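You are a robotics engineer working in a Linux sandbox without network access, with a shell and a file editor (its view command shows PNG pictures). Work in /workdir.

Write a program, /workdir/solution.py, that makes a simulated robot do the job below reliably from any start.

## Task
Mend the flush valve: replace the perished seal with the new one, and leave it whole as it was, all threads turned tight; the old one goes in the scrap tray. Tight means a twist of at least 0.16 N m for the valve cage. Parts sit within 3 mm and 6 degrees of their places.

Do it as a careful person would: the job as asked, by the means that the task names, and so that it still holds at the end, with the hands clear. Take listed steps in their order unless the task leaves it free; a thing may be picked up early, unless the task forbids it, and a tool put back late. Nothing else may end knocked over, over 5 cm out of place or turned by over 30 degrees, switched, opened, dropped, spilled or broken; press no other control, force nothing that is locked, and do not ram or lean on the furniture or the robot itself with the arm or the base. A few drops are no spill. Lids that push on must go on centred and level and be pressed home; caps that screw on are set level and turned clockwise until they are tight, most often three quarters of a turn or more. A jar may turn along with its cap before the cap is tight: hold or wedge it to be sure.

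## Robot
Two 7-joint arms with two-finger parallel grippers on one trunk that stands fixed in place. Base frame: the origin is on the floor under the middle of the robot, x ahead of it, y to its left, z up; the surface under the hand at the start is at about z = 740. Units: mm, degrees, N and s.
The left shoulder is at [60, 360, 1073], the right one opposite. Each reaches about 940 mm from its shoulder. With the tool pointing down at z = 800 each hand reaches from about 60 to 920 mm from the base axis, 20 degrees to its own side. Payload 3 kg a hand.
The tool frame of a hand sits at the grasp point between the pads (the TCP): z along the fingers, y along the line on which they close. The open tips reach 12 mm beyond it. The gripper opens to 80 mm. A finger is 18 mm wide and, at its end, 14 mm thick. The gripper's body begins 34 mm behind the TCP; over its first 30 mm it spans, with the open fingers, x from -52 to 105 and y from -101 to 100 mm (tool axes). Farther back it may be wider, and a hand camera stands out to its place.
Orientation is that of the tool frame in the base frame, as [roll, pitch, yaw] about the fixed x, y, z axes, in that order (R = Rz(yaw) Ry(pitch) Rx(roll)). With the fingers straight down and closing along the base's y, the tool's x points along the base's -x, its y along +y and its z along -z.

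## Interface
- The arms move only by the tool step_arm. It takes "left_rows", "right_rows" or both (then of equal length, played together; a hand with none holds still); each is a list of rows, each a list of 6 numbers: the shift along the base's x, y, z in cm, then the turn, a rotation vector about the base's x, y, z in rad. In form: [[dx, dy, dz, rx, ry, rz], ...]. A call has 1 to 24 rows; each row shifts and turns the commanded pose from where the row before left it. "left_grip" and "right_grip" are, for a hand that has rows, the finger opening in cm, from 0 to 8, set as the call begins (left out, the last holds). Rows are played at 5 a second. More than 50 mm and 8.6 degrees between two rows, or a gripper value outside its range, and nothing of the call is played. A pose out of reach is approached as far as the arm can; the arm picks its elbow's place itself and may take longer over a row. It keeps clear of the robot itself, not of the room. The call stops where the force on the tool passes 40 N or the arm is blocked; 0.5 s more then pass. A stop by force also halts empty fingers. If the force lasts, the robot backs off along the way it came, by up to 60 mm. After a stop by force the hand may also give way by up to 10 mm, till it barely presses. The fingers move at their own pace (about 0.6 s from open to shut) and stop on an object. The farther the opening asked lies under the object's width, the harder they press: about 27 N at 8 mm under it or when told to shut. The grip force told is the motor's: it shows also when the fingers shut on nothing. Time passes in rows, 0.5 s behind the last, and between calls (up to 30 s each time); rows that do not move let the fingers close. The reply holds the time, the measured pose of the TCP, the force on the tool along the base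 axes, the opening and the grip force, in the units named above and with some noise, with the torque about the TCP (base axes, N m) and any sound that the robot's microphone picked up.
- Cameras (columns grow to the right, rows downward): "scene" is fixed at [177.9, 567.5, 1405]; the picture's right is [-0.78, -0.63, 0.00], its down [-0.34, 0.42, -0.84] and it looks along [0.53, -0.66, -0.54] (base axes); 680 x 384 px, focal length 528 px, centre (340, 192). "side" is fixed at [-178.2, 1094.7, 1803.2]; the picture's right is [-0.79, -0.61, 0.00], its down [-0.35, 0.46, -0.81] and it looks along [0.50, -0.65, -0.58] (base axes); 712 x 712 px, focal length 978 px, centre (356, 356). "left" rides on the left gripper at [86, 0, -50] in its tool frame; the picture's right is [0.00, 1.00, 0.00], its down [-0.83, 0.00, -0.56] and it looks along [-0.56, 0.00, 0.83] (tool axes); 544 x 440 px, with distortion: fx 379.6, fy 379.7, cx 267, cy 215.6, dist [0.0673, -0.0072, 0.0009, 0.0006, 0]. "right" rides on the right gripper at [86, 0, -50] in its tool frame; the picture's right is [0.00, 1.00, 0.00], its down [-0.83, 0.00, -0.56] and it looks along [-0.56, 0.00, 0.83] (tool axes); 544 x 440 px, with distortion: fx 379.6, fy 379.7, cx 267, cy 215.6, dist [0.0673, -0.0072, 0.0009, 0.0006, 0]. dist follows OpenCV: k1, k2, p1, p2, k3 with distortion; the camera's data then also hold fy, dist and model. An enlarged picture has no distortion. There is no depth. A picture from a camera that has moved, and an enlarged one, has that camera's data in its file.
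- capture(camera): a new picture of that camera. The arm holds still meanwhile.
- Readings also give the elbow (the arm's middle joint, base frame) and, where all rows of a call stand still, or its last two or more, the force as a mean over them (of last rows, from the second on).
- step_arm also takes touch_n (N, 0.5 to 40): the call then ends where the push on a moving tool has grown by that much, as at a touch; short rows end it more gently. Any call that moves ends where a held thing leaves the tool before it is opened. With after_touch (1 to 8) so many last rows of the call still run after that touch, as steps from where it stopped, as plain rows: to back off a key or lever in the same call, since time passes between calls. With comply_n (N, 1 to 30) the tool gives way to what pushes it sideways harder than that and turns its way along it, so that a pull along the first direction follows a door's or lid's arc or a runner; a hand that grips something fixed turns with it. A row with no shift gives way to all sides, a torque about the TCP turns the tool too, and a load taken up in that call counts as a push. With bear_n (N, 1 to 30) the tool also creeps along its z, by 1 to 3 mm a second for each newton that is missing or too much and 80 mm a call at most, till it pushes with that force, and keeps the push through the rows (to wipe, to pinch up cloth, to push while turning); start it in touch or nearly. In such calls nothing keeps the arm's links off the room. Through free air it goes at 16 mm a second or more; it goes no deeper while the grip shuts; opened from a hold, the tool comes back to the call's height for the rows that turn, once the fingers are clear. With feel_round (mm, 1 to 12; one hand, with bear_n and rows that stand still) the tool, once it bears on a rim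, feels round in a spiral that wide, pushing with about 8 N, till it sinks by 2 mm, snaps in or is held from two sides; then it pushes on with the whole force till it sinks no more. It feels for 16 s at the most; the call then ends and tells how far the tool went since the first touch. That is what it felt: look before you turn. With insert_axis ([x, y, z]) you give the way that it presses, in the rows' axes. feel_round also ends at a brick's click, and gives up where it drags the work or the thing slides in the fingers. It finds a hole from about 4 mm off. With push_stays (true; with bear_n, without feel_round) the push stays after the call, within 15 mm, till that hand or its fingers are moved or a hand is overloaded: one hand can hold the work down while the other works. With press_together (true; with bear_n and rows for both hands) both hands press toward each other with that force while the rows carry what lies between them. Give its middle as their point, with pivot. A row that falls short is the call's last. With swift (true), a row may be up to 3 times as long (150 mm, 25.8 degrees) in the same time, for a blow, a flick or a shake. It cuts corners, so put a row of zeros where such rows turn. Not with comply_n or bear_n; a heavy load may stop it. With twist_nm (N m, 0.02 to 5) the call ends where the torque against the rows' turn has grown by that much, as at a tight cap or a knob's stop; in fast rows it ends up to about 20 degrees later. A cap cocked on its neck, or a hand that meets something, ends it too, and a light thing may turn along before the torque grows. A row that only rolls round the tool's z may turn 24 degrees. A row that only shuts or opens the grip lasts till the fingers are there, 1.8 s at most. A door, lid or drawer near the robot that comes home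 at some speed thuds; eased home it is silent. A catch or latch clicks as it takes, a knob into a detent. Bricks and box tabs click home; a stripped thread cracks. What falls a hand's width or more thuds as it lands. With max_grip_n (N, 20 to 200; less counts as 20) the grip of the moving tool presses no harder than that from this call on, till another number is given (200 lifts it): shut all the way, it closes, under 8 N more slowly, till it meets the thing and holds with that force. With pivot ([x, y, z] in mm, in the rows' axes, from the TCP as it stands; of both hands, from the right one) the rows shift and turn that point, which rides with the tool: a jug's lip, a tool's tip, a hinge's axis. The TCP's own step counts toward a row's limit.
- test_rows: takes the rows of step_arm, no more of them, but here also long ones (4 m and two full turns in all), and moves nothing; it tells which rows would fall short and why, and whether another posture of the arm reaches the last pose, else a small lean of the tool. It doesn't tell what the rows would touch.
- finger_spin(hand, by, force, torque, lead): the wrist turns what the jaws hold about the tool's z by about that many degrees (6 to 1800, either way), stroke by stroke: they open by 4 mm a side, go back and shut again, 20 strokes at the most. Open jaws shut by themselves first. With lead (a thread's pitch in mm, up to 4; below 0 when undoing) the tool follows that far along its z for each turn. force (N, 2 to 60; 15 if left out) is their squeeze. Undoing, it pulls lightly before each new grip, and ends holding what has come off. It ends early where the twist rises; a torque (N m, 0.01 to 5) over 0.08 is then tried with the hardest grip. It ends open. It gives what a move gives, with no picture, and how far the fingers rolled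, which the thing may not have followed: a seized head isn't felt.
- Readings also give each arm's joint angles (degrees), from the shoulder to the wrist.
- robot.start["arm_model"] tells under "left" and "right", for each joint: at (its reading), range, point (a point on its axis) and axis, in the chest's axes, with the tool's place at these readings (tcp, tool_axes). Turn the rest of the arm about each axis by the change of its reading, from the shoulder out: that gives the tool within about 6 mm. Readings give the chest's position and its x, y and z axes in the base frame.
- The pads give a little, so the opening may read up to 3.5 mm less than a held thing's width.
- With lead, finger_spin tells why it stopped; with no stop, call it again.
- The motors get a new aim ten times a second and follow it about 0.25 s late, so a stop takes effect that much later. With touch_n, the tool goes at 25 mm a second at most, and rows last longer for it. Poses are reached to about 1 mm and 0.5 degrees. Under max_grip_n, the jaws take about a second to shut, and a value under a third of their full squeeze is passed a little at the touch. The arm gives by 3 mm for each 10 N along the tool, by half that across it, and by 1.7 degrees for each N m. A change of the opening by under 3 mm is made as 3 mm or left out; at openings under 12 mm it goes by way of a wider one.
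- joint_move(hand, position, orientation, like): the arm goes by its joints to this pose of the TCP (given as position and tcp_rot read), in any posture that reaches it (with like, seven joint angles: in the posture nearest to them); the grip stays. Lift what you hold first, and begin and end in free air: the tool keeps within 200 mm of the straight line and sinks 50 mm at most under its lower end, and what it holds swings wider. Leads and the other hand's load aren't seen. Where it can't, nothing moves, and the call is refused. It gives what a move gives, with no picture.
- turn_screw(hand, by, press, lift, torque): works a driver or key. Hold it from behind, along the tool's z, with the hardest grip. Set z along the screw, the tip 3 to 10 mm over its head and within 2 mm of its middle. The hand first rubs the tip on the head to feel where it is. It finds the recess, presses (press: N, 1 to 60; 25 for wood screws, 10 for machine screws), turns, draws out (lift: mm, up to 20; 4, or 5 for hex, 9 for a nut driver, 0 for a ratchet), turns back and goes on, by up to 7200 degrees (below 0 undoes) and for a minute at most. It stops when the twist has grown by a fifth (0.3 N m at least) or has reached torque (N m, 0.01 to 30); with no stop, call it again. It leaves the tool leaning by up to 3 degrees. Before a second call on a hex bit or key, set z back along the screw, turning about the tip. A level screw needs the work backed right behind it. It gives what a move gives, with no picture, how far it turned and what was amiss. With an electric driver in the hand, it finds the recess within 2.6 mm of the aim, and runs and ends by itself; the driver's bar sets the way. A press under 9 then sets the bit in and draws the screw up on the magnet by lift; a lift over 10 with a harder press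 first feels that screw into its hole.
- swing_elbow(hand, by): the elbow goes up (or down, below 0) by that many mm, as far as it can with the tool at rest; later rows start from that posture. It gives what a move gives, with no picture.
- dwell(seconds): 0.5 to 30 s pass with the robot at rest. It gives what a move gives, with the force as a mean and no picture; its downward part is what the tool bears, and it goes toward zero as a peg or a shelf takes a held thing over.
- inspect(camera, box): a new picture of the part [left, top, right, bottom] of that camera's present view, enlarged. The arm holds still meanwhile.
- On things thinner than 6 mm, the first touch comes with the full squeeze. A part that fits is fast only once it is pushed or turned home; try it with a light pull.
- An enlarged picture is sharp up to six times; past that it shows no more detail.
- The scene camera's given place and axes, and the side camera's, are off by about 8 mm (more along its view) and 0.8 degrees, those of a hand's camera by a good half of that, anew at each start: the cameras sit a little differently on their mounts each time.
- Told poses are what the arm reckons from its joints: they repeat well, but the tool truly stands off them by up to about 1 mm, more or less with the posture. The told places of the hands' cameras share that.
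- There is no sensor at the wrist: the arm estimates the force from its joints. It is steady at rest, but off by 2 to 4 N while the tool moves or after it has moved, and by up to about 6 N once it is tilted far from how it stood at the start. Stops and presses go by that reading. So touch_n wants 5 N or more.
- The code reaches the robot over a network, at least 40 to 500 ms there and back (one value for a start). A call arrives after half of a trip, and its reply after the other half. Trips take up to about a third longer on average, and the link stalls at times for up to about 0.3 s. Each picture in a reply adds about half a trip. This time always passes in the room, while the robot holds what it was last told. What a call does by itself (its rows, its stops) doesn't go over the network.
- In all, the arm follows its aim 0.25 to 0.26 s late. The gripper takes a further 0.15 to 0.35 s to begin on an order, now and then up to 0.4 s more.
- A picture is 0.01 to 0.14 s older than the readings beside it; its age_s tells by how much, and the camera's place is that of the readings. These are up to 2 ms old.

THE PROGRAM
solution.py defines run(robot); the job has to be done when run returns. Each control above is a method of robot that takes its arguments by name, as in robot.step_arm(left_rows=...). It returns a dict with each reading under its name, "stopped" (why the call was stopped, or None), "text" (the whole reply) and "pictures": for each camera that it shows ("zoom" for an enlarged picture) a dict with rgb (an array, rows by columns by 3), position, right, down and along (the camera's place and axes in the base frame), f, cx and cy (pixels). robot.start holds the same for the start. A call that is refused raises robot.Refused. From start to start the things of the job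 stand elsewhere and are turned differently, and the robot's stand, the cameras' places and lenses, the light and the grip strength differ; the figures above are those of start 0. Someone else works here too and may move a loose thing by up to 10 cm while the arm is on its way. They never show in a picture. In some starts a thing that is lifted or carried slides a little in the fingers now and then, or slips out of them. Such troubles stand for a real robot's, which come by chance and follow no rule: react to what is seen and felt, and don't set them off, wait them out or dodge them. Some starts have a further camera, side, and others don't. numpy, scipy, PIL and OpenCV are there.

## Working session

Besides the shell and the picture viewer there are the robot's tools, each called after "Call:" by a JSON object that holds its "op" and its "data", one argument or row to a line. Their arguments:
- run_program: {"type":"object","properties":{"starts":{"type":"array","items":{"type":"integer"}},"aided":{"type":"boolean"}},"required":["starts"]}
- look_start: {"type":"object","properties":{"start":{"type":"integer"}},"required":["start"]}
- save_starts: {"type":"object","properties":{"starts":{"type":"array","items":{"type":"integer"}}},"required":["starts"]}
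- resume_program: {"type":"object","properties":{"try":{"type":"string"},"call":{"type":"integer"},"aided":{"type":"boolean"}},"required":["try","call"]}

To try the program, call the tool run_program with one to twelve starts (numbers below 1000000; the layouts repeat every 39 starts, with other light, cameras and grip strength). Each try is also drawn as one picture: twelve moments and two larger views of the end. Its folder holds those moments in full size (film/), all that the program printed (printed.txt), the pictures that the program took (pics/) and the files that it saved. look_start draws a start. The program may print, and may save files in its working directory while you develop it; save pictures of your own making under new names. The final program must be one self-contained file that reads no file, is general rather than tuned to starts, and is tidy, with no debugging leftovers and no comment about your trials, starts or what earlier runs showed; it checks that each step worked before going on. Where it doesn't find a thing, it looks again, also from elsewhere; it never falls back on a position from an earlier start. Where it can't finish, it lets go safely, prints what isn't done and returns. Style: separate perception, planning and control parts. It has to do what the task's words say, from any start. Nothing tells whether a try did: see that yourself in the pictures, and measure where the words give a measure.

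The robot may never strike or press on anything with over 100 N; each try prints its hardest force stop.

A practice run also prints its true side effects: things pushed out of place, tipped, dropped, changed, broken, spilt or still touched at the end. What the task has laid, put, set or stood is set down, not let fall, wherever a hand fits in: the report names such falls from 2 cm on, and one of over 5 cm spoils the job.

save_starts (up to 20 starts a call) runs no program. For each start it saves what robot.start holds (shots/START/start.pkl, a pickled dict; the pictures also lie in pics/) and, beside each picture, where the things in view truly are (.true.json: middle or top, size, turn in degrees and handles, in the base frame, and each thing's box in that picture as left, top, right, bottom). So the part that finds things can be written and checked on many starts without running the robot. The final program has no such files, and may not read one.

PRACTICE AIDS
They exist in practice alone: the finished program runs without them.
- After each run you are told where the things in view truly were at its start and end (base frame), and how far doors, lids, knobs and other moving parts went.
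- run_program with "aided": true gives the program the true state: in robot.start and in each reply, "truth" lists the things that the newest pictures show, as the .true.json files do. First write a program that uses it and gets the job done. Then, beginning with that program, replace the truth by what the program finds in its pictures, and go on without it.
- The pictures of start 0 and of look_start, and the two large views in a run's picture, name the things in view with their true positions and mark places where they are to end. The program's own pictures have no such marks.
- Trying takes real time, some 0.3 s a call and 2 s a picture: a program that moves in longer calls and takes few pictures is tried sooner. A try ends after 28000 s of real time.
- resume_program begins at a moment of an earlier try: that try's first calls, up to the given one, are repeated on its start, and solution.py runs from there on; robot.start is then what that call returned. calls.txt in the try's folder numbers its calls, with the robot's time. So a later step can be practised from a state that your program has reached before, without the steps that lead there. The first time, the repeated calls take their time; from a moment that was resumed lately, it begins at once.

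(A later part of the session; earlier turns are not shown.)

Call:
{"op": "run_program", "data": {
  "starts": [401,404,407,410,413,416,419,422,425,428,436,441]
}}

```text
start 401: the program ran to its end; ended at 387 s after 206 calls; force stops 0; side effects: none; picture: runs/040_start401/film.png
truly, at the start (base frame, mm): new seal middle [628.0, 230.0, 744.0], turned -119.0 degrees; lift tube middle [660.0, 80.0, 856.0], turned -90.0 degrees; stop ring middle [660.0, 80.0, 874.0], turned -90.0 degrees; flush button middle [660.0, 80.0, 916.0], turned -90.0 degrees; valve cage middle [660.0, 80.0, 819.0], turned -90.0 degrees; perished seal middle [660.0, 80.0, 800.0], turned -90.0 degrees; scrap tray top [635.0, -190.0, 744.0], turned -90.0 degrees; scrap tray middle [635.0, -190.0, 752.0], turned -90.0 degrees
truly, at the end (base frame, mm): new seal middle [660.0, 80.0, 800.0], turned -128.0 degrees; lift tube middle [661.0, 80.0, 856.0], turned -91.0 degrees; stop ring middle [660.0, 80.0, 874.0], turned -91.0 degrees; flush button middle [660.0, 80.0, 916.0], turned -91.0 degrees; valve cage middle [660.0, 80.0, 819.0], turned -90.0 degrees; perished seal middle [639.0, -192.0, 748.0], turned -132.0 degrees; scrap tray top [635.0, -190.0, 744.0], turned -90.0 degrees; scrap tray middle [635.0, -190.0, 752.0], turned -90.0 degrees
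truly, parts that move: tool box lid turns from 0 (shut) to 105 (open) degrees: -0 at the start, -0 to -0 on the way, -0 at the end
The valve is mended.

start 404: the program ran to its end; ended at 397 s after 207 calls; force stops 0; side effects: none; picture: runs/040_start404/film.png
truly, at the start (base frame, mm): new seal middle [681.0, 304.0, 744.0], turned 54.0 degrees; lift tube middle [660.0, 130.0, 856.0], turned -90.0 degrees; stop ring middle [660.0, 130.0, 874.0], turned -90.0 degrees; flush button middle [660.0, 130.0, 916.0], turned -90.0 degrees; valve cage middle [660.0, 130.0, 819.0], turned -90.0 degrees; perished seal middle [660.0, 130.0, 800.0], turned -90.0 degrees; scrap tray top [635.0, -140.0, 744.0], turned -90.0 degrees; scrap tray middle [635.0, -140.0, 752.0], turned -90.0 degrees
truly, at the end (base frame, mm): new seal middle [660.0, 130.0, 800.0], turned 45.0 degrees; lift tube middle [661.0, 130.0, 856.0], turned -89.0 degrees; stop ring middle [660.0, 130.0, 874.0], turned -90.0 degrees; flush button middle [661.0, 130.0, 916.0], turned -90.0 degrees; valve cage middle [660.0, 130.0, 819.0], turned -87.0 degrees; perished seal middle [639.0, -139.0, 748.0], turned -134.0 degrees; scrap tray top [635.0, -140.0, 744.0], turned -90.0 degrees; scrap tray middle [635.0, -140.0, 752.0], turned -90.0 degrees
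truly, parts that move: tool box lid turns from 0 (shut) to 105 (open) degrees: -0 at the start, -0 to -0 on the way, -0 at the end
The valve is mended.

start 407: the program ran to its end; ended at 440 s after 236 calls; force stops 0; side effects: none; picture: runs/040_start407/film.png
truly, at the start (base frame, mm): new seal middle [632.0, 304.0, 744.0], turned -66.0 degrees; lift tube middle [760.0, 30.0, 856.0], turned -90.0 degrees; stop ring middle [760.0, 30.0, 874.0], turned -90.0 degrees; flush button middle [760.0, 30.0, 916.0], turned -90.0 degrees; valve cage middle [760.0, 30.0, 819.0], turned -90.0 degrees; perished seal middle [760.0, 30.0, 800.0], turned -90.0 degrees; scrap tray top [735.0, -240.0, 744.0], turned -90.0 degrees; scrap tray middle [735.0, -240.0, 752.0], turned -90.0 degrees
truly, at the end (base frame, mm): new seal middle [760.0, 30.0, 800.0], turned -69.0 degrees; lift tube middle [760.0, 29.0, 856.0], turned -90.0 degrees; stop ring middle [760.0, 30.0, 874.0], turned -79.0 degrees; flush button middle [760.0, 29.0, 916.0], turned -89.0 degrees; valve cage middle [760.0, 30.0, 819.0], turned -87.0 degrees; perished seal middle [738.0, -243.0, 748.0], turned -135.0 degrees; scrap tray top [735.0, -240.0, 744.0], turned -90.0 degrees; scrap tray middle [735.0, -240.0, 752.0], turned -90.0 degrees
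truly, parts that move: tool box lid turns from 0 (shut) to 105 (open) degrees: -0 at the start, -0 to -0 on the way, -0 at the end
The valve is mended.

start 410: the program ran to its end; ended at 394 s after 208 calls; force stops 0; side effects: none; picture: runs/040_start410/film.png
truly, at the start (base frame, mm): new seal middle [762.0, 287.0, 744.0], turned 173.0 degrees; lift tube middle [760.0, 80.0, 856.0], turned -90.0 degrees; stop ring middle [760.0, 80.0, 874.0], turned -90.0 degrees; flush button middle [760.0, 80.0, 916.0], turned -90.0 degrees; valve cage middle [760.0, 80.0, 819.0], turned -90.0 degrees; perished seal middle [760.0, 80.0, 800.0], turned -90.0 degrees; scrap tray top [735.0, -190.0, 744.0], turned -90.0 degrees; scrap tray middle [735.0, -190.0, 752.0], turned -90.0 degrees
truly, at the end (base frame, mm): new seal middle [761.0, 80.0, 800.0], turned 163.0 degrees; lift tube middle [760.0, 80.0, 856.0], turned -89.0 degrees; stop ring middle [760.0, 79.0, 874.0], turned -86.0 degrees; flush button middle [760.0, 79.0, 916.0], turned -90.0 degrees; valve cage middle [760.0, 80.0, 819.0], turned -84.0 degrees; perished seal middle [737.0, -191.0, 748.0], turned -122.0 degrees; scrap tray top [735.0, -190.0, 744.0], turned -90.0 degrees; scrap tray middle [735.0, -190.0, 752.0], turned -90.0 degrees
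truly, parts that move: tool box lid turns from 0 (shut) to 105 (open) degrees: -0 at the start, -0 to -0 on the way, -0 at the end
The valve is mended.

start 413: the program ran to its end; ended at 385 s after 208 calls; force stops 0; side effects: none; picture: runs/040_start413/film.png
truly, at the start (base frame, mm): new seal middle [743.0, -89.0, 744.0], turned 0.0 degrees; lift tube middle [610.0, -20.0, 856.0], turned -90.0 degrees; stop ring middle [610.0, -20.0, 874.0], turned -90.0 degrees; flush button middle [610.0, -20.0, 916.0], turned -90.0 degrees; valve cage middle [610.0, -20.0, 819.0], turned -90.0 degrees; perished seal middle [610.0, -20.0, 800.0], turned -90.0 degrees; scrap tray top [585.0, -290.0, 744.0], turned -90.0 degrees; leaflet middle [921.0, 65.0, 873.0], turned -93.0 degrees; scrap tray middle [585.0, -290.0, 752.0], turned -90.0 degrees
truly, at the end (base frame, mm): new seal middle [610.0, -20.0, 800.0], turned 21.0 degrees; lift tube middle [609.0, -20.0, 856.0], turned -90.0 degrees; stop ring middle [610.0, -20.0, 874.0], turned -89.0 degrees; flush button middle [610.0, -20.0, 916.0], turned -90.0 degrees; valve cage middle [610.0, -20.0, 819.0], turned -89.0 degrees; perished seal middle [587.0, -293.0, 748.0], turned -173.0 degrees; scrap tray top [585.0, -290.0, 744.0], turned -90.0 degrees; scrap tray middle [585.0, -290.0, 752.0], turned -90.0 degrees
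truly, parts that move: tool box lid turns from 0 (shut) to 105 (open) degrees: -0 at the start, -0 to -0 on the way, -0 at the end
The valve is mended.

start 416: the program ran to its end; ended at 426 s after 218 calls; force stops 0; side effects: none; picture: runs/040_start416/film.png
truly, at the start (base frame, mm): new seal middle [785.0, 259.0, 744.0], turned 163.0 degrees; lift tube middle [660.0, 80.0, 856.0], turned -90.0 degrees; stop ring middle [660.0, 80.0, 874.0], turned -90.0 degrees; flush button middle [660.0, 80.0, 916.0], turned -90.0 degrees; valve cage middle [660.0, 80.0, 819.0], turned -90.0 degrees; perished seal middle [660.0, 80.0, 800.0], turned -90.0 degrees; scrap tray top [635.0, -190.0, 744.0], turned -90.0 degrees; scrap tray middle [635.0, -190.0, 752.0], turned -90.0 degrees
truly, at the end (base frame, mm): new seal middle [660.0, 80.0, 800.0], turned 150.0 degrees; lift tube middle [660.0, 79.0, 856.0], turned -91.0 degrees; stop ring middle [660.0, 80.0, 874.0], turned -79.0 degrees; flush button middle [660.0, 79.0, 916.0], turned -91.0 degrees; valve cage middle [660.0, 80.0, 819.0], turned -81.0 degrees; perished seal middle [638.0, -192.0, 748.0], turned -133.0 degrees; scrap tray top [635.0, -190.0, 744.0], turned -90.0 degrees; scrap tray middle [635.0, -190.0, 752.0], turned -90.0 degrees
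truly, parts that move: tool box lid turns from 0 (shut) to 105 (open) degrees: -0 at the start, -0 to -0 on the way, -0 at the end
The valve is mended.

start 419: the program ran to its end; ended at 419 s after 210 calls; force stops 0; side effects: none; picture: runs/040_start419/film.png
truly, at the start (base frame, mm): new seal middle [847.0, 101.0, 744.0], turned 92.0 degrees; lift tube middle [760.0, -20.0, 856.0], turned -90.0 degrees; stop ring middle [760.0, -20.0, 874.0], turned -90.0 degrees; flush button middle [760.0, -20.0, 916.0], turned -90.0 degrees; valve cage middle [760.0, -20.0, 819.0], turned -90.0 degrees; perished seal middle [760.0, -20.0, 800.0], turned -90.0 degrees; scrap tray top [735.0, -290.0, 744.0], turned -90.0 degrees
truly, at the end (base frame, mm): new seal middle [760.0, -20.0, 800.0], turned 87.0 degrees; lift tube middle [761.0, -20.0, 856.0], turned -90.0 degrees; stop ring middle [760.0, -20.0, 874.0], turned -88.0 degrees; flush button middle [760.0, -20.0, 916.0], turned -90.0 degrees; valve cage middle [760.0, -20.0, 819.0], turned -86.0 degrees; perished seal middle [737.0, -292.0, 748.0], turned -122.0 degrees; scrap tray top [735.0, -290.0, 744.0], turned -90.0 degrees; scrap tray middle [735.0, -290.0, 752.0], turned -90.0 degrees
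truly, parts that move: tool box lid turns from 0 (shut) to 105 (open) degrees: -0 at the start, -0 to -0 on the way, -0 at the end
The valve is mended.

start 422: the program ran to its end; ended at 426 s after 208 calls; force stops 0; side effects: none; picture: runs/040_start422/film.png
truly, at the start (base frame, mm): new seal middle [662.0, 195.0, 744.0], turned -67.0 degrees; lift tube middle [660.0, 30.0, 856.0], turned -90.0 degrees; stop ring middle [660.0, 30.0, 874.0], turned -90.0 degrees; flush button middle [660.0, 30.0, 916.0], turned -90.0 degrees; valve cage middle [660.0, 30.0, 819.0], turned -90.0 degrees; perished seal middle [660.0, 30.0, 800.0], turned -90.0 degrees; scrap tray top [635.0, -240.0, 744.0], turned -90.0 degrees; scrap tray middle [635.0, -240.0, 752.0], turned -90.0 degrees
truly, at the end (base frame, mm): new seal middle [660.0, 30.0, 800.0], turned -73.0 degrees; lift tube middle [659.0, 29.0, 856.0], turned -90.0 degrees; stop ring middle [660.0, 30.0, 874.0], turned -103.0 degrees; flush button middle [660.0, 30.0, 916.0], turned -90.0 degrees; valve cage middle [660.0, 30.0, 819.0], turned -103.0 degrees; perished seal middle [640.0, -242.0, 748.0], turned -128.0 degrees; scrap tray top [635.0, -240.0, 744.0], turned -90.0 degrees; scrap tray middle [635.0, -240.0, 752.0], turned -90.0 degrees
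truly, parts that move: tool box lid turns from 0 (shut) to 105 (open) degrees: -0 at the start, -0 to -0 on the way, -0 at the end
The valve is mended.

start 425: the program ran to its end; ended at 433 s after 208 calls; force stops 0; side effects: none; picture: runs/040_start425/film.png
truly, at the start (base frame, mm): new seal middle [752.0, 181.0, 744.0], turned -171.0 degrees; lift tube middle [710.0, -20.0, 856.0], turned -90.0 degrees; stop ring middle [710.0, -20.0, 874.0], turned -90.0 degrees; flush button middle [710.0, -20.0, 916.0], turned -90.0 degrees; valve cage middle [710.0, -20.0, 819.0], turned -90.0 degrees; perished seal middle [710.0, -20.0, 800.0], turned -90.0 degrees; scrap tray top [685.0, -290.0, 744.0], turned -90.0 degrees; scrap tray middle [685.0, -290.0, 752.0], turned -90.0 degrees
truly, at the end (base frame, mm): new seal middle [710.0, -20.0, 800.0], turned -180.0 degrees; lift tube middle [710.0, -20.0, 856.0], turned -87.0 degrees; stop ring middle [710.0, -20.0, 874.0], turned -81.0 degrees; flush button middle [710.0, -20.0, 916.0], turned -86.0 degrees; valve cage middle [710.0, -20.0, 819.0], turned -82.0 degrees; perished seal middle [688.0, -294.0, 748.0], turned -119.0 degrees; scrap tray top [685.0, -290.0, 744.0], turned -90.0 degrees; scrap tray middle [685.0, -290.0, 752.0], turned -90.0 degrees
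truly, parts that move: tool box lid turns from 0 (shut) to 105 (open) degrees: -0 at the start, -0 to -0 on the way, -0 at the end
The valve is mended.

start 428: the program ran to its end; ended at 465 s after 206 calls; force stops 0; side effects: none; picture: runs/040_start428/film.png
truly, at the start (base frame, mm): new seal middle [646.0, 271.0, 744.0], turned -93.0 degrees; lift tube middle [660.0, 80.0, 856.0], turned -90.0 degrees; stop ring middle [660.0, 80.0, 874.0], turned -90.0 degrees; flush button middle [660.0, 80.0, 916.0], turned -90.0 degrees; valve cage middle [660.0, 80.0, 819.0], turned -90.0 degrees; perished seal middle [660.0, 80.0, 800.0], turned -90.0 degrees; scrap tray top [635.0, -190.0, 744.0], turned -90.0 degrees; scrap tray middle [635.0, -190.0, 752.0], turned -90.0 degrees
truly, at the end (base frame, mm): new seal middle [660.0, 80.0, 800.0], turned -102.0 degrees; lift tube middle [660.0, 80.0, 856.0], turned -88.0 degrees; stop ring middle [660.0, 79.0, 874.0], turned -91.0 degrees; flush button middle [660.0, 80.0, 916.0], turned -88.0 degrees; valve cage middle [660.0, 80.0, 819.0], turned -90.0 degrees; perished seal middle [635.0, -190.0, 748.0], turned -133.0 degrees; scrap tray top [635.0, -190.0, 744.0], turned -90.0 degrees; scrap tray middle [635.0, -190.0, 752.0], turned -90.0 degrees
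truly, parts that move: tool box lid turns from 0 (shut) to 105 (open) degrees: -0 at the start, -0 to -0 on the way, -0 at the end
The valve is mended.

start 436: the program ran to its end; ended at 421 s after 215 calls; force stops 0; side effects: none; picture: runs/040_start436/film.png
truly, at the start (base frame, mm): new seal middle [770.0, 97.0, 744.0], turned 94.0 degrees; lift tube middle [760.0, -70.0, 856.0], turned -90.0 degrees; stop ring middle [760.0, -70.0, 874.0], turned -90.0 degrees; flush button middle [760.0, -70.0, 916.0], turned -90.0 degrees; valve cage middle [760.0, -70.0, 819.0], turned -90.0 degrees; perished seal middle [760.0, -70.0, 800.0], turned -90.0 degrees; scrap tray top [735.0, -340.0, 744.0], turned -90.0 degrees; scrap tray middle [735.0, -340.0, 752.0], turned -90.0 degrees
truly, at the end (base frame, mm): new seal middle [760.0, -70.0, 800.0], turned 82.0 degrees; lift tube middle [760.0, -71.0, 856.0], turned -90.0 degrees; stop ring middle [760.0, -70.0, 874.0], turned -86.0 degrees; flush button middle [760.0, -71.0, 916.0], turned -90.0 degrees; valve cage middle [760.0, -70.0, 819.0], turned -88.0 degrees; perished seal middle [737.0, -342.0, 748.0], turned -112.0 degrees; scrap tray top [735.0, -340.0, 744.0], turned -90.0 degrees; scrap tray middle [735.0, -340.0, 752.0], turned -90.0 degrees
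truly, parts that move: tool box lid turns from 0 (shut) to 105 (open) degrees: -0 at the start, -0 to -0 on the way, -0 at the end
The valve is mended.

start 441: the program ran to its end; ended at 488 s after 208 calls; force stops 0; side effects: none; picture: runs/040_start441/film.png
truly, at the start (base frame, mm): new seal middle [818.0, 306.0, 744.0], turned 74.0 degrees; lift tube middle [810.0, 130.0, 856.0], turned -90.0 degrees; stop ring middle [810.0, 130.0, 874.0], turned -90.0 degrees; flush button middle [810.0, 130.0, 916.0], turned -90.0 degrees; valve cage middle [810.0, 130.0, 819.0], turned -90.0 degrees; perished seal middle [810.0, 130.0, 800.0], turned -90.0 degrees; scrap tray top [785.0, -140.0, 744.0], turned -90.0 degrees
truly, at the end (base frame, mm): new seal middle [810.0, 130.0, 800.0], turned 62.0 degrees; lift tube middle [810.0, 130.0, 856.0], turned -90.0 degrees; stop ring middle [810.0, 130.0, 874.0], turned -83.0 degrees; flush button middle [810.0, 130.0, 916.0], turned -90.0 degrees; valve cage middle [810.0, 130.0, 819.0], turned -92.0 degrees; perished seal middle [788.0, -143.0, 748.0], turned -129.0 degrees; scrap tray top [785.0, -140.0, 744.0], turned -90.0 degrees; scrap tray middle [785.0, -140.0, 752.0], turned -90.0 degrees
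truly, parts that move: tool box lid turns from 0 (shut) to 105 (open) degrees: -0 at the start, -0 to -0 on the way, -0 at the end
The valve is mended.
```

```bash
cd /workdir && cmp solution.py /tmp/m.py && echo clean-build; ls runs/040_start422; ls runs/040_start422/pics | head -8; sed -n 1,5p runs/040_start422/calls.txt | cut -c1-400; echo ...; grep -n "twist_nm" runs/040_start422/calls.txt | cut -c1-300 | tail -5; cat runs/040_start422/printed.txt | tail -5
```

```text
clean-build
calls.txt
film
film.png
pics
printed.txt
solution.py
000_left.json
000_left.png
000_right.json
000_right.png
000_scene.json
000_scene.png
000_side.json
000_side.png
1 2.5 s step_arm
2 4.9 s step_arm
3 6.2 s dwell
4 6.4 s capture
5 9.4 s step_arm
...
The valve is mended.
```

View /workdir/runs/040_start422/film.png

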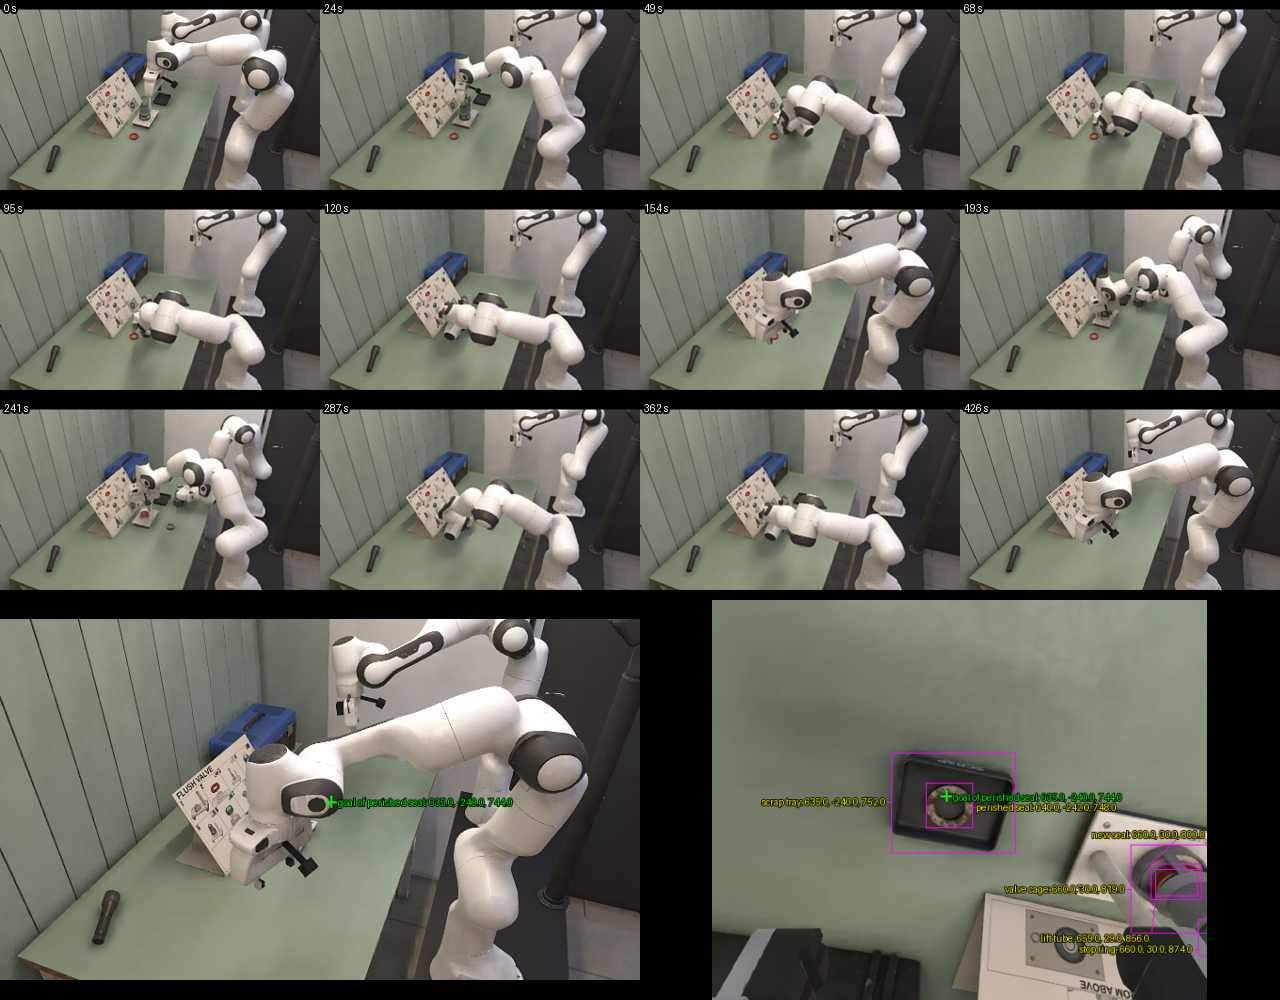

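```bash
cd /workdir && for s in 401 407 416 436; do echo "== $s"; awk '{n=$4; c=(n=="step_arm")?".":(n=="capture")?"C":(n=="dwell")?"d":(n=="joint_move")?"J":"?"; printf "%s", c} END{print ""}' runs/040_start$s/calls.txt; ls runs/040_start$s/pics/*.png | xargs -n1 basename | tr '\n' ' ' | sed 's/.png//g'; echo; done; cat mont.py | head -20
```

```text
== 401
..dC.dC..dC.dC.dC...dCJ.dC........................................J.dC.dCJ.dC...........d......dC.dC..dC.dC.dC...dC.....dC.dC....dC.....dC.J.J...................................dC.J.dC.dC....d......dC..dC..
000_left 000_right 000_scene 000_side 005_left 008_left 013_left 017_left 020_left 026_left 031_left 091_left 094_right 099_right 123_left 126_left 131_left 134_left 137_left 143_left 150_left 154_left 160_left 168_left 216_left 222_right 225_right 239_right 243_right 
== 407
..dC.dC..dC.dC.dC...dCJ.dC........................................J.dC.dCJ.dC............d......dC.dC..dC.dC.dC..dC........dC.dC....dC....dC.J.J.......................................dC.J.dC.dC....d.......dC..dC.dC.dC....d......dC..dC..
000_left 000_right 000_scene 000_side 005_left 008_left 013_left 017_left 020_left 027_left 032_left 091_left 095_right 100_right 125_left 128_left 132_left 136_left 139_left 143_left 154_left 158_left 164_left 171_left 223_left 228_right 232_right 247_right 251_right 254_right 257_right 271_right 275_right 
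== 416
..dC.dC..dC.dC.dC...dCJ.dC................................................J.dC.dCJ.dC...........d......dC.dC..dC.dC.dC...dC.....dC.dC....dC.....dC.J.J.......................................dC.J.dC.dC....d......dC..dC..
000_left 000_right 000_scene 000_side 005_left 008_left 013_left 017_left 020_left 027_left 032_left 102_left 105_right 110_right 133_left 137_left 141_left 144_left 148_left 153_left 161_left 164_left 171_left 179_left 230_left 236_right 239_right 253_right 257_right 
== 436
..dC.dC..dC.dC.dC...dCJ.dC............................................J.dC.dCJ.dC...........d......dC.dC..dC.dC.dC..dC.......dC.dC....dC....dC.J.J........................................dC.J.dC.dC....d......dC..dC..
000_left 000_right 000_scene 000_side 005_left 008_left 013_left 017_left 020_left 027_left 032_left 097_left 100_right 105_right 129_left 132_left 136_left 140_left 143_left 148_left 157_left 161_left 167_left 174_left 227_left 232_right 236_right 250_right 254_right 
import pickle,numpy as np,cv2
for k,rng in enumerate([range(0,12),range(12,24),range(24,39)]):
    ims=[]
    for s in rng:
        d=pickle.load(open(f'shots/{s}/start.pkl','rb'))
        im=cv2.resize(d['pictures']['scene']['rgb'],(600,340))
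        cv2.putText(im,str(s),(5,25),0,0.9,(255,0,0),2)
        ims.append(im)
    m=np.vstack([np.hstack(ims[i:i+3]) for i in range(0,len(ims),3)])
    cv2.imwrite(f'/tmp/m{k}.png',m[...,::-1])
```

```bash
cd /workdir && cat > sheet.py <<'EOF'
import sys,cv2,numpy as np
ims=[]
for a in sys.argv[1:]:
    d,names=a.split(':')
    for n in names.split(','):
        im=cv2.resize(cv2.imread(f'runs/{d}/pics/{n}.png'),(326,264))
        cv2.putText(im,d[-3:]+' '+n,(4,16),0,0.5,(0,0,255),1); ims.append(im)
while len(ims)%4: ims.append(np.zeros_like(ims[0]))
cv2.imwrite('/tmp/a.png',np.vstack([np.hstack(ims[i:i+4]) for i in range(0,len(ims),4)]))
EOF
python3 sheet.py 040_start407:228_right,232_right,247_right,251_right,254_right,257_right,271_right,275_right 040_start416:032_left,102_left,179_left,230_left; for s in 401 416 436; do echo == $s; sed -n 26,76p runs/040_start$s/calls.txt | awk '{printf "%s ", $2-p; p=$2} END{print ""}'; done
```

```text
== 401
34.5 2.2 1.3 1.9 2.9 3 3.3 2.8 3.2 2.8 3.2 3.8 3.2 3.1 3.1 3.3 3.2 3 3.2 1.2 1 3.1 3.3 1.2 1 3.1 3.2 1.2 1 2.8 3.4 1.2 1 3 3.2 1.2 1 1.2 0.8 1.4 1.8 3.8 2.9 1.1 0.1 2.7 1.1 0.1 3.9 1.8 1.1 
== 416
34.8 2.2 1.2 1.8 2.8 3 3.3 3.2 3.2 3.3 3.3 3 3.3 3.5 3.4 3.9 3.3 3 3.3 1.3 1.1 3.9 3.2 1.3 1 3.1 3.3 1.2 1.1 3 3.3 1.2 1.1 3 3.3 1.2 1.1 2.4 3.3 1.3 1 2.1 3.2 1.3 1 1.2 1.4 1.4 1.9 4.3 2.7 
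== 436
35.6 2.2 1.3 2 2.8 3.2 3.3 3.3 3.5 3 3.3 4.2 3.2 3.1 3.3 2.9 3.3 3.1 3.7 1.2 1.1 3.2 3.3 1.3 1.1 3 3.3 1.3 1.1 3.1 3.3 1.2 1.1 2.9 3.3 1.3 1.1 2.4 3.3 1.3 1.1 1.6 1.2 1.4 1.9 3.4 4.2 1.2 0.2 2 1.2 
```

View /tmp/a.png

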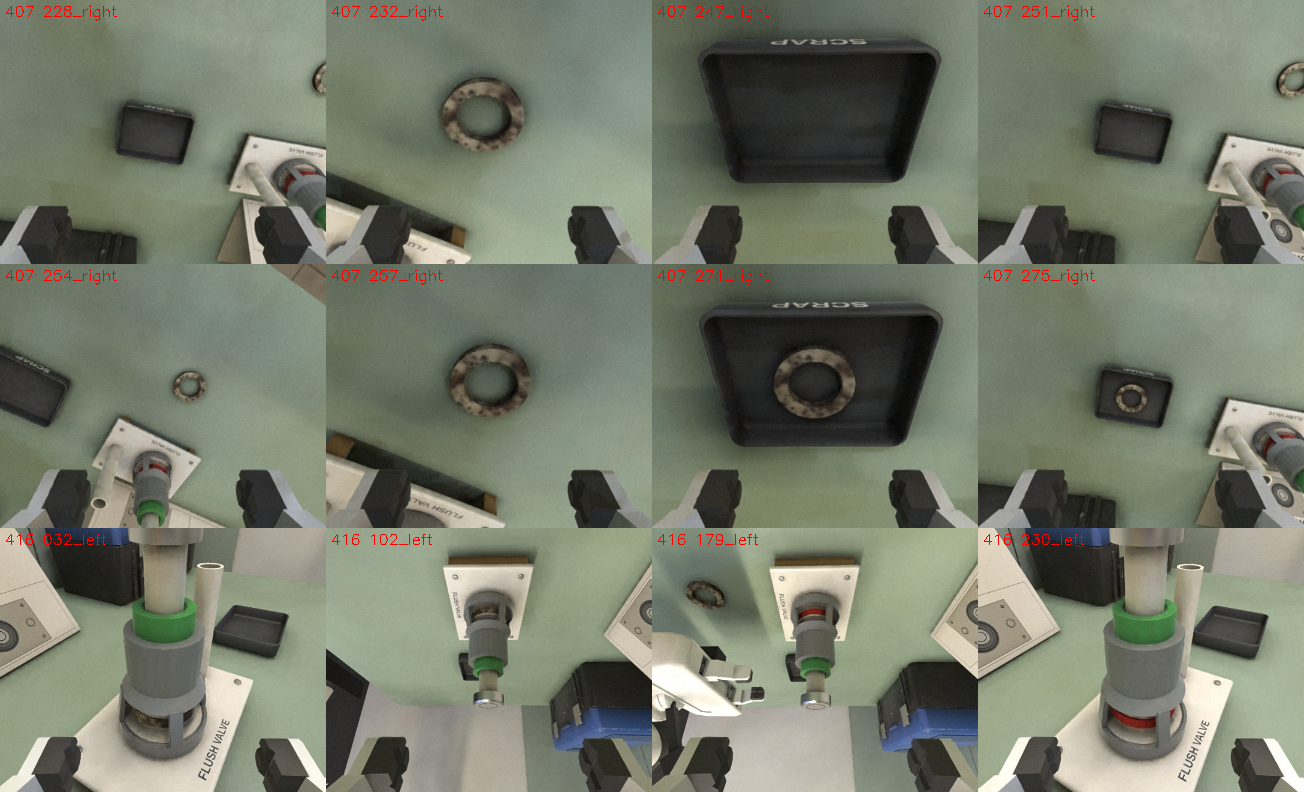

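Call:
{"op": "run_program", "data": {
  "starts": [468,470,473,477,481,486,489,492,498,499,501,502]
}}

```text
start 468: the program ran to its end; ended at 401 s after 212 calls; force stops 0; side effects: none; picture: runs/041_start468/film.png
truly, at the start (base frame, mm): new seal middle [538.0, 46.0, 744.0], turned 26.0 degrees; lift tube middle [710.0, -20.0, 856.0], turned -90.0 degrees; stop ring middle [710.0, -20.0, 874.0], turned -90.0 degrees; flush button middle [710.0, -20.0, 916.0], turned -90.0 degrees; valve cage middle [710.0, -20.0, 819.0], turned -90.0 degrees; perished seal middle [710.0, -20.0, 800.0], turned -90.0 degrees; scrap tray top [685.0, -290.0, 744.0], turned -90.0 degrees; scrap tray middle [685.0, -290.0, 752.0], turned -90.0 degrees
truly, at the end (base frame, mm): new seal middle [710.0, -20.0, 800.0], turned 17.0 degrees; lift tube middle [710.0, -20.0, 856.0], turned -91.0 degrees; stop ring middle [710.0, -20.0, 874.0], turned -87.0 degrees; flush button middle [710.0, -19.0, 916.0], turned -91.0 degrees; valve cage middle [710.0, -20.0, 819.0], turned -86.0 degrees; perished seal middle [689.0, -293.0, 748.0], turned -126.0 degrees; scrap tray top [685.0, -290.0, 744.0], turned -90.0 degrees; scrap tray middle [685.0, -290.0, 752.0], turned -90.0 degrees
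truly, parts that move: tool box lid turns from 0 (shut) to 105 (open) degrees: -0 at the start, -0 to -0 on the way, -0 at the end
The valve is mended.

start 470: the program ran to its end; ended at 480 s after 221 calls; force stops 0; side effects: none; picture: runs/041_start470/film.png
truly, at the start (base frame, mm): new seal middle [658.0, 185.0, 744.0], turned -56.0 degrees; lift tube middle [710.0, 30.0, 856.0], turned -90.0 degrees; stop ring middle [710.0, 30.0, 874.0], turned -90.0 degrees; flush button middle [710.0, 30.0, 916.0], turned -90.0 degrees; valve cage middle [710.0, 30.0, 819.0], turned -90.0 degrees; perished seal middle [710.0, 30.0, 800.0], turned -90.0 degrees; scrap tray top [685.0, -240.0, 744.0], turned -90.0 degrees; scrap tray middle [685.0, -240.0, 752.0], turned -90.0 degrees
truly, at the end (base frame, mm): new seal middle [710.0, 30.0, 800.0], turned -70.0 degrees; lift tube middle [710.0, 30.0, 856.0], turned -90.0 degrees; stop ring middle [710.0, 30.0, 874.0], turned -97.0 degrees; flush button middle [710.0, 30.0, 916.0], turned -89.0 degrees; valve cage middle [710.0, 30.0, 819.0], turned -100.0 degrees; perished seal middle [688.0, -241.0, 748.0], turned -126.0 degrees; scrap tray top [685.0, -240.0, 744.0], turned -90.0 degrees; scrap tray middle [685.0, -240.0, 752.0], turned -90.0 degrees
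truly, parts that move: tool box lid turns from 0 (shut) to 105 (open) degrees: -0 at the start, -0 to -0 on the way, -0 at the end
The valve is mended.

start 473: the program ran to its end; ended at 436 s after 218 calls; force stops 0; side effects: fv seal old was dropped, not set down; picture: runs/041_start473/film.png
truly, at the start (base frame, mm): new seal middle [769.0, 204.0, 744.0], turned -35.0 degrees; lift tube middle [760.0, -20.0, 856.0], turned -90.0 degrees; stop ring middle [760.0, -20.0, 874.0], turned -90.0 degrees; flush button middle [760.0, -20.0, 916.0], turned -90.0 degrees; valve cage middle [760.0, -20.0, 819.0], turned -90.0 degrees; perished seal middle [760.0, -20.0, 800.0], turned -90.0 degrees; scrap tray top [735.0, -290.0, 744.0], turned -90.0 degrees; scrap tray middle [735.0, -290.0, 752.0], turned -90.0 degrees
truly, at the end (base frame, mm): new seal middle [760.0, -20.0, 800.0], turned -36.0 degrees; lift tube middle [760.0, -20.0, 856.0], turned -90.0 degrees; stop ring middle [760.0, -21.0, 874.0], turned -87.0 degrees; flush button middle [760.0, -21.0, 916.0], turned -90.0 degrees; valve cage middle [760.0, -20.0, 819.0], turned -85.0 degrees; perished seal middle [725.0, -265.0, 748.0], turned -122.0 degrees; scrap tray top [736.0, -289.0, 744.0], turned -90.0 degrees; scrap tray middle [736.0, -289.0, 752.0], turned -90.0 degrees
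truly, parts that move: tool box lid turns from 0 (shut) to 105 (open) degrees: -0 at the start, -0 to -0 on the way, -0 at the end
The valve is mended.

start 477: the program ran to its end; ended at 392 s after 216 calls; force stops 0; side effects: none; picture: runs/041_start477/film.png
truly, at the start (base frame, mm): new seal middle [507.0, 144.0, 744.0], turned 170.0 degrees; lift tube middle [610.0, 80.0, 856.0], turned -90.0 degrees; stop ring middle [610.0, 80.0, 874.0], turned -90.0 degrees; flush button middle [610.0, 80.0, 916.0], turned -90.0 degrees; valve cage middle [610.0, 80.0, 819.0], turned -90.0 degrees; perished seal middle [610.0, 80.0, 800.0], turned -90.0 degrees; scrap tray top [585.0, -190.0, 744.0], turned -90.0 degrees; scrap tray middle [585.0, -190.0, 752.0], turned -90.0 degrees
truly, at the end (base frame, mm): new seal middle [610.0, 80.0, 800.0], turned 161.0 degrees; lift tube middle [610.0, 80.0, 856.0], turned -89.0 degrees; stop ring middle [610.0, 80.0, 874.0], turned -87.0 degrees; flush button middle [611.0, 79.0, 916.0], turned -89.0 degrees; valve cage middle [610.0, 80.0, 819.0], turned -86.0 degrees; perished seal middle [588.0, -192.0, 748.0], turned -144.0 degrees; scrap tray top [585.0, -190.0, 744.0], turned -90.0 degrees; scrap tray middle [585.0, -190.0, 752.0], turned -90.0 degrees
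truly, parts that move: tool box lid turns from 0 (shut) to 105 (open) degrees: -0 at the start, -0 to -0 on the way, -0 at the end
The valve is mended.

start 481: the program ran to its end; ended at 406 s after 211 calls; force stops 0; side effects: none; picture: runs/041_start481/film.png
truly, at the start (base frame, mm): new seal middle [608.0, 23.0, 744.0], turned -54.0 degrees; lift tube middle [760.0, 80.0, 856.0], turned -90.0 degrees; stop ring middle [760.0, 80.0, 874.0], turned -90.0 degrees; flush button middle [760.0, 80.0, 916.0], turned -90.0 degrees; valve cage middle [760.0, 80.0, 819.0], turned -90.0 degrees; perished seal middle [760.0, 80.0, 800.0], turned -90.0 degrees; scrap tray top [735.0, -190.0, 744.0], turned -90.0 degrees; scrap tray middle [735.0, -190.0, 752.0], turned -90.0 degrees
truly, at the end (base frame, mm): new seal middle [760.0, 80.0, 800.0], turned -71.0 degrees; lift tube middle [760.0, 80.0, 856.0], turned -89.0 degrees; stop ring middle [760.0, 80.0, 874.0], turned -82.0 degrees; flush button middle [760.0, 80.0, 916.0], turned -87.0 degrees; valve cage middle [760.0, 80.0, 819.0], turned -82.0 degrees; perished seal middle [736.0, -193.0, 748.0], turned -130.0 degrees; scrap tray top [735.0, -190.0, 744.0], turned -90.0 degrees; scrap tray middle [735.0, -190.0, 752.0], turned -90.0 degrees
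truly, parts that move: tool box lid turns from 0 (shut) to 105 (open) degrees: -0 at the start, -0 to -0 on the way, -0 at the end
The valve is mended.

start 486: the program ran to its end; ended at 441 s after 218 calls; force stops 0; side effects: none; picture: runs/041_start486/film.png
truly, at the start (base frame, mm): new seal middle [487.0, 0.0, 744.0], turned -53.0 degrees; lift tube middle [660.0, 30.0, 856.0], turned -90.0 degrees; stop ring middle [660.0, 30.0, 874.0], turned -90.0 degrees; flush button middle [660.0, 30.0, 916.0], turned -90.0 degrees; valve cage middle [660.0, 30.0, 819.0], turned -90.0 degrees; perished seal middle [660.0, 30.0, 800.0], turned -90.0 degrees; scrap tray top [635.0, -240.0, 744.0], turned -90.0 degrees; scrap tray middle [635.0, -240.0, 752.0], turned -90.0 degrees
truly, at the end (base frame, mm): new seal middle [660.0, 30.0, 800.0], turned -62.0 degrees; lift tube middle [660.0, 31.0, 856.0], turned -90.0 degrees; stop ring middle [660.0, 30.0, 874.0], turned -84.0 degrees; flush button middle [660.0, 31.0, 916.0], turned -90.0 degrees; valve cage middle [660.0, 30.0, 819.0], turned -86.0 degrees; perished seal middle [637.0, -243.0, 748.0], turned -135.0 degrees; scrap tray top [635.0, -240.0, 744.0], turned -90.0 degrees; scrap tray middle [635.0, -240.0, 752.0], turned -90.0 degrees
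truly, parts that move: tool box lid turns from 0 (shut) to 105 (open) degrees: -0 at the start, -0 to -0 on the way, -0 at the end
The valve is mended.

start 489: the program ran to its end; ended at 404 s after 221 calls; force stops 0; side effects: none; picture: runs/041_start489/film.png
truly, at the start (base frame, mm): new seal middle [750.0, 132.0, 744.0], turned 101.0 degrees; lift tube middle [660.0, 130.0, 856.0], turned -90.0 degrees; stop ring middle [660.0, 130.0, 874.0], turned -90.0 degrees; flush button middle [660.0, 130.0, 916.0], turned -90.0 degrees; valve cage middle [660.0, 130.0, 819.0], turned -90.0 degrees; perished seal middle [660.0, 130.0, 800.0], turned -90.0 degrees; scrap tray top [635.0, -140.0, 744.0], turned -90.0 degrees; scrap tray middle [635.0, -140.0, 752.0], turned -90.0 degrees; tool box lid middle [1004.0, -320.0, 907.0], turned to -0.0 degrees (shut 0.0, open 105.0)
truly, at the end (base frame, mm): new seal middle [660.0, 130.0, 800.0], turned -141.0 degrees; lift tube middle [660.0, 130.0, 856.0], turned -90.0 degrees; stop ring middle [660.0, 130.0, 874.0], turned -86.0 degrees; flush button middle [660.0, 130.0, 916.0], turned -90.0 degrees; valve cage middle [660.0, 130.0, 819.0], turned -85.0 degrees; perished seal middle [638.0, -143.0, 748.0], turned -134.0 degrees; scrap tray top [635.0, -140.0, 744.0], turned -90.0 degrees; scrap tray middle [635.0, -140.0, 752.0], turned -90.0 degrees
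truly, parts that move: tool box lid turns from 0 (shut) to 105 (open) degrees: -0 at the start, -0 to -0 on the way, -0 at the end
The valve is mended.

start 492: the program ran to its end; ended at 443 s after 208 calls; force stops 0; side effects: none; picture: runs/041_start492/film.png
truly, at the start (base frame, mm): new seal middle [662.0, 126.0, 744.0], turned 113.0 degrees; lift tube middle [610.0, -20.0, 856.0], turned -90.0 degrees; stop ring middle [610.0, -20.0, 874.0], turned -90.0 degrees; flush button middle [610.0, -20.0, 916.0], turned -90.0 degrees; valve cage middle [610.0, -20.0, 819.0], turned -90.0 degrees; perished seal middle [610.0, -20.0, 800.0], turned -90.0 degrees; scrap tray top [585.0, -290.0, 744.0], turned -90.0 degrees
truly, at the end (base frame, mm): new seal middle [610.0, -20.0, 800.0], turned 120.0 degrees; lift tube middle [610.0, -20.0, 856.0], turned -89.0 degrees; stop ring middle [610.0, -20.0, 874.0], turned -84.0 degrees; flush button middle [610.0, -20.0, 916.0], turned -89.0 degrees; valve cage middle [610.0, -20.0, 819.0], turned -84.0 degrees; perished seal middle [588.0, -290.0, 748.0], turned -165.0 degrees; scrap tray top [585.0, -290.0, 744.0], turned -90.0 degrees; scrap tray middle [585.0, -290.0, 752.0], turned -90.0 degrees
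truly, parts that move: tool box lid turns from 0 (shut) to 105 (open) degrees: -0 at the start, -0 to -0 on the way, -0 at the end
The valve is mended.

start 498: the program ran to its end; ended at 431 s after 206 calls; force stops 0; side effects: none; picture: runs/041_start498/film.png
truly, at the start (base frame, mm): new seal middle [785.0, 290.0, 744.0], turned -176.0 degrees; lift tube middle [810.0, 130.0, 856.0], turned -90.0 degrees; stop ring middle [810.0, 130.0, 874.0], turned -90.0 degrees; flush button middle [810.0, 130.0, 916.0], turned -90.0 degrees; valve cage middle [810.0, 130.0, 819.0], turned -90.0 degrees; perished seal middle [810.0, 130.0, 800.0], turned -90.0 degrees; scrap tray top [785.0, -140.0, 744.0], turned -90.0 degrees
truly, at the end (base frame, mm): new seal middle [810.0, 130.0, 800.0], turned 172.0 degrees; lift tube middle [810.0, 130.0, 856.0], turned -89.0 degrees; stop ring middle [810.0, 130.0, 874.0], turned -84.0 degrees; flush button middle [810.0, 130.0, 916.0], turned -90.0 degrees; valve cage middle [810.0, 130.0, 819.0], turned -85.0 degrees; perished seal middle [786.0, -142.0, 748.0], turned -127.0 degrees; scrap tray top [785.0, -140.0, 744.0], turned -90.0 degrees; scrap tray middle [785.0, -140.0, 752.0], turned -90.0 degrees
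truly, parts that move: tool box lid turns from 0 (shut) to 105 (open) degrees: -0 at the start, -0 to -0 on the way, -0 at the end
The valve is mended.

start 499: the program ran to its end; ended at 409 s after 211 calls; force stops 0; side effects: none; picture: runs/041_start499/film.png
truly, at the start (base frame, mm): new seal middle [666.0, 120.0, 744.0], turned 10.0 degrees; lift tube middle [610.0, -20.0, 856.0], turned -90.0 degrees; stop ring middle [610.0, -20.0, 874.0], turned -90.0 degrees; flush button middle [610.0, -20.0, 916.0], turned -90.0 degrees; valve cage middle [610.0, -20.0, 819.0], turned -90.0 degrees; perished seal middle [610.0, -20.0, 800.0], turned -90.0 degrees; scrap tray top [585.0, -290.0, 744.0], turned -90.0 degrees; leaflet middle [888.0, 79.0, 873.0], turned -100.0 degrees; scrap tray middle [585.0, -290.0, 752.0], turned -90.0 degrees
truly, at the end (base frame, mm): new seal middle [610.0, -20.0, 800.0], turned 23.0 degrees; lift tube middle [610.0, -21.0, 856.0], turned -90.0 degrees; stop ring middle [610.0, -20.0, 874.0], turned -94.0 degrees; flush button middle [610.0, -20.0, 916.0], turned -90.0 degrees; valve cage middle [610.0, -20.0, 819.0], turned -97.0 degrees; perished seal middle [588.0, -292.0, 748.0], turned -165.0 degrees; scrap tray top [585.0, -290.0, 744.0], turned -90.0 degrees; scrap tray middle [585.0, -290.0, 752.0], turned -90.0 degrees
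truly, parts that move: tool box lid turns from 0 (shut) to 105 (open) degrees: -0 at the start, -0 to -0 on the way, -0 at the end
The valve is mended.

start 501: the program ran to its end; ended at 454 s after 216 calls; force stops 0; side effects: none; picture: runs/041_start501/film.png
truly, at the start (base frame, mm): new seal middle [566.0, 180.0, 744.0], turned -110.0 degrees; lift tube middle [660.0, -70.0, 856.0], turned -90.0 degrees; stop ring middle [660.0, -70.0, 874.0], turned -90.0 degrees; flush button middle [660.0, -70.0, 916.0], turned -90.0 degrees; valve cage middle [660.0, -70.0, 819.0], turned -90.0 degrees; perished seal middle [660.0, -70.0, 800.0], turned -90.0 degrees; scrap tray top [635.0, -340.0, 744.0], turned -90.0 degrees
truly, at the end (base frame, mm): new seal middle [660.0, -70.0, 800.0], turned -120.0 degrees; lift tube middle [661.0, -70.0, 856.0], turned -89.0 degrees; stop ring middle [660.0, -70.0, 874.0], turned -66.0 degrees; flush button middle [661.0, -70.0, 916.0], turned -90.0 degrees; valve cage middle [660.0, -70.0, 819.0], turned -87.0 degrees; perished seal middle [636.0, -343.0, 748.0], turned -123.0 degrees; scrap tray top [635.0, -340.0, 744.0], turned -90.0 degrees; scrap tray middle [635.0, -340.0, 752.0], turned -90.0 degrees
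truly, parts that move: tool box lid turns from 0 (shut) to 105 (open) degrees: -0 at the start, -0 to -0 on the way, -0 at the end
The valve is mended.

start 502: the program ran to its end; ended at 390 s after 209 calls; force stops 0; side effects: none; picture: runs/041_start502/film.png
truly, at the start (base frame, mm): new seal middle [598.0, 35.0, 744.0], turned 126.0 degrees; lift tube middle [760.0, 30.0, 856.0], turned -90.0 degrees; stop ring middle [760.0, 30.0, 874.0], turned -90.0 degrees; flush button middle [760.0, 30.0, 916.0], turned -90.0 degrees; valve cage middle [760.0, 30.0, 819.0], turned -90.0 degrees; perished seal middle [760.0, 30.0, 800.0], turned -90.0 degrees; scrap tray top [735.0, -240.0, 744.0], turned -90.0 degrees; scrap tray middle [735.0, -240.0, 752.0], turned -90.0 degrees
truly, at the end (base frame, mm): new seal middle [760.0, 29.0, 800.0], turned 112.0 degrees; lift tube middle [760.0, 29.0, 856.0], turned -90.0 degrees; stop ring middle [760.0, 30.0, 874.0], turned -89.0 degrees; flush button middle [761.0, 30.0, 916.0], turned -90.0 degrees; valve cage middle [760.0, 30.0, 819.0], turned -82.0 degrees; perished seal middle [738.0, -241.0, 748.0], turned -132.0 degrees; scrap tray top [735.0, -240.0, 744.0], turned -90.0 degrees; scrap tray middle [735.0, -240.0, 752.0], turned -90.0 degrees
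truly, parts that move: tool box lid turns from 0 (shut) to 105 (open) degrees: -0 at the start, -0 to -0 on the way, -0 at the end
The valve is mended.
```

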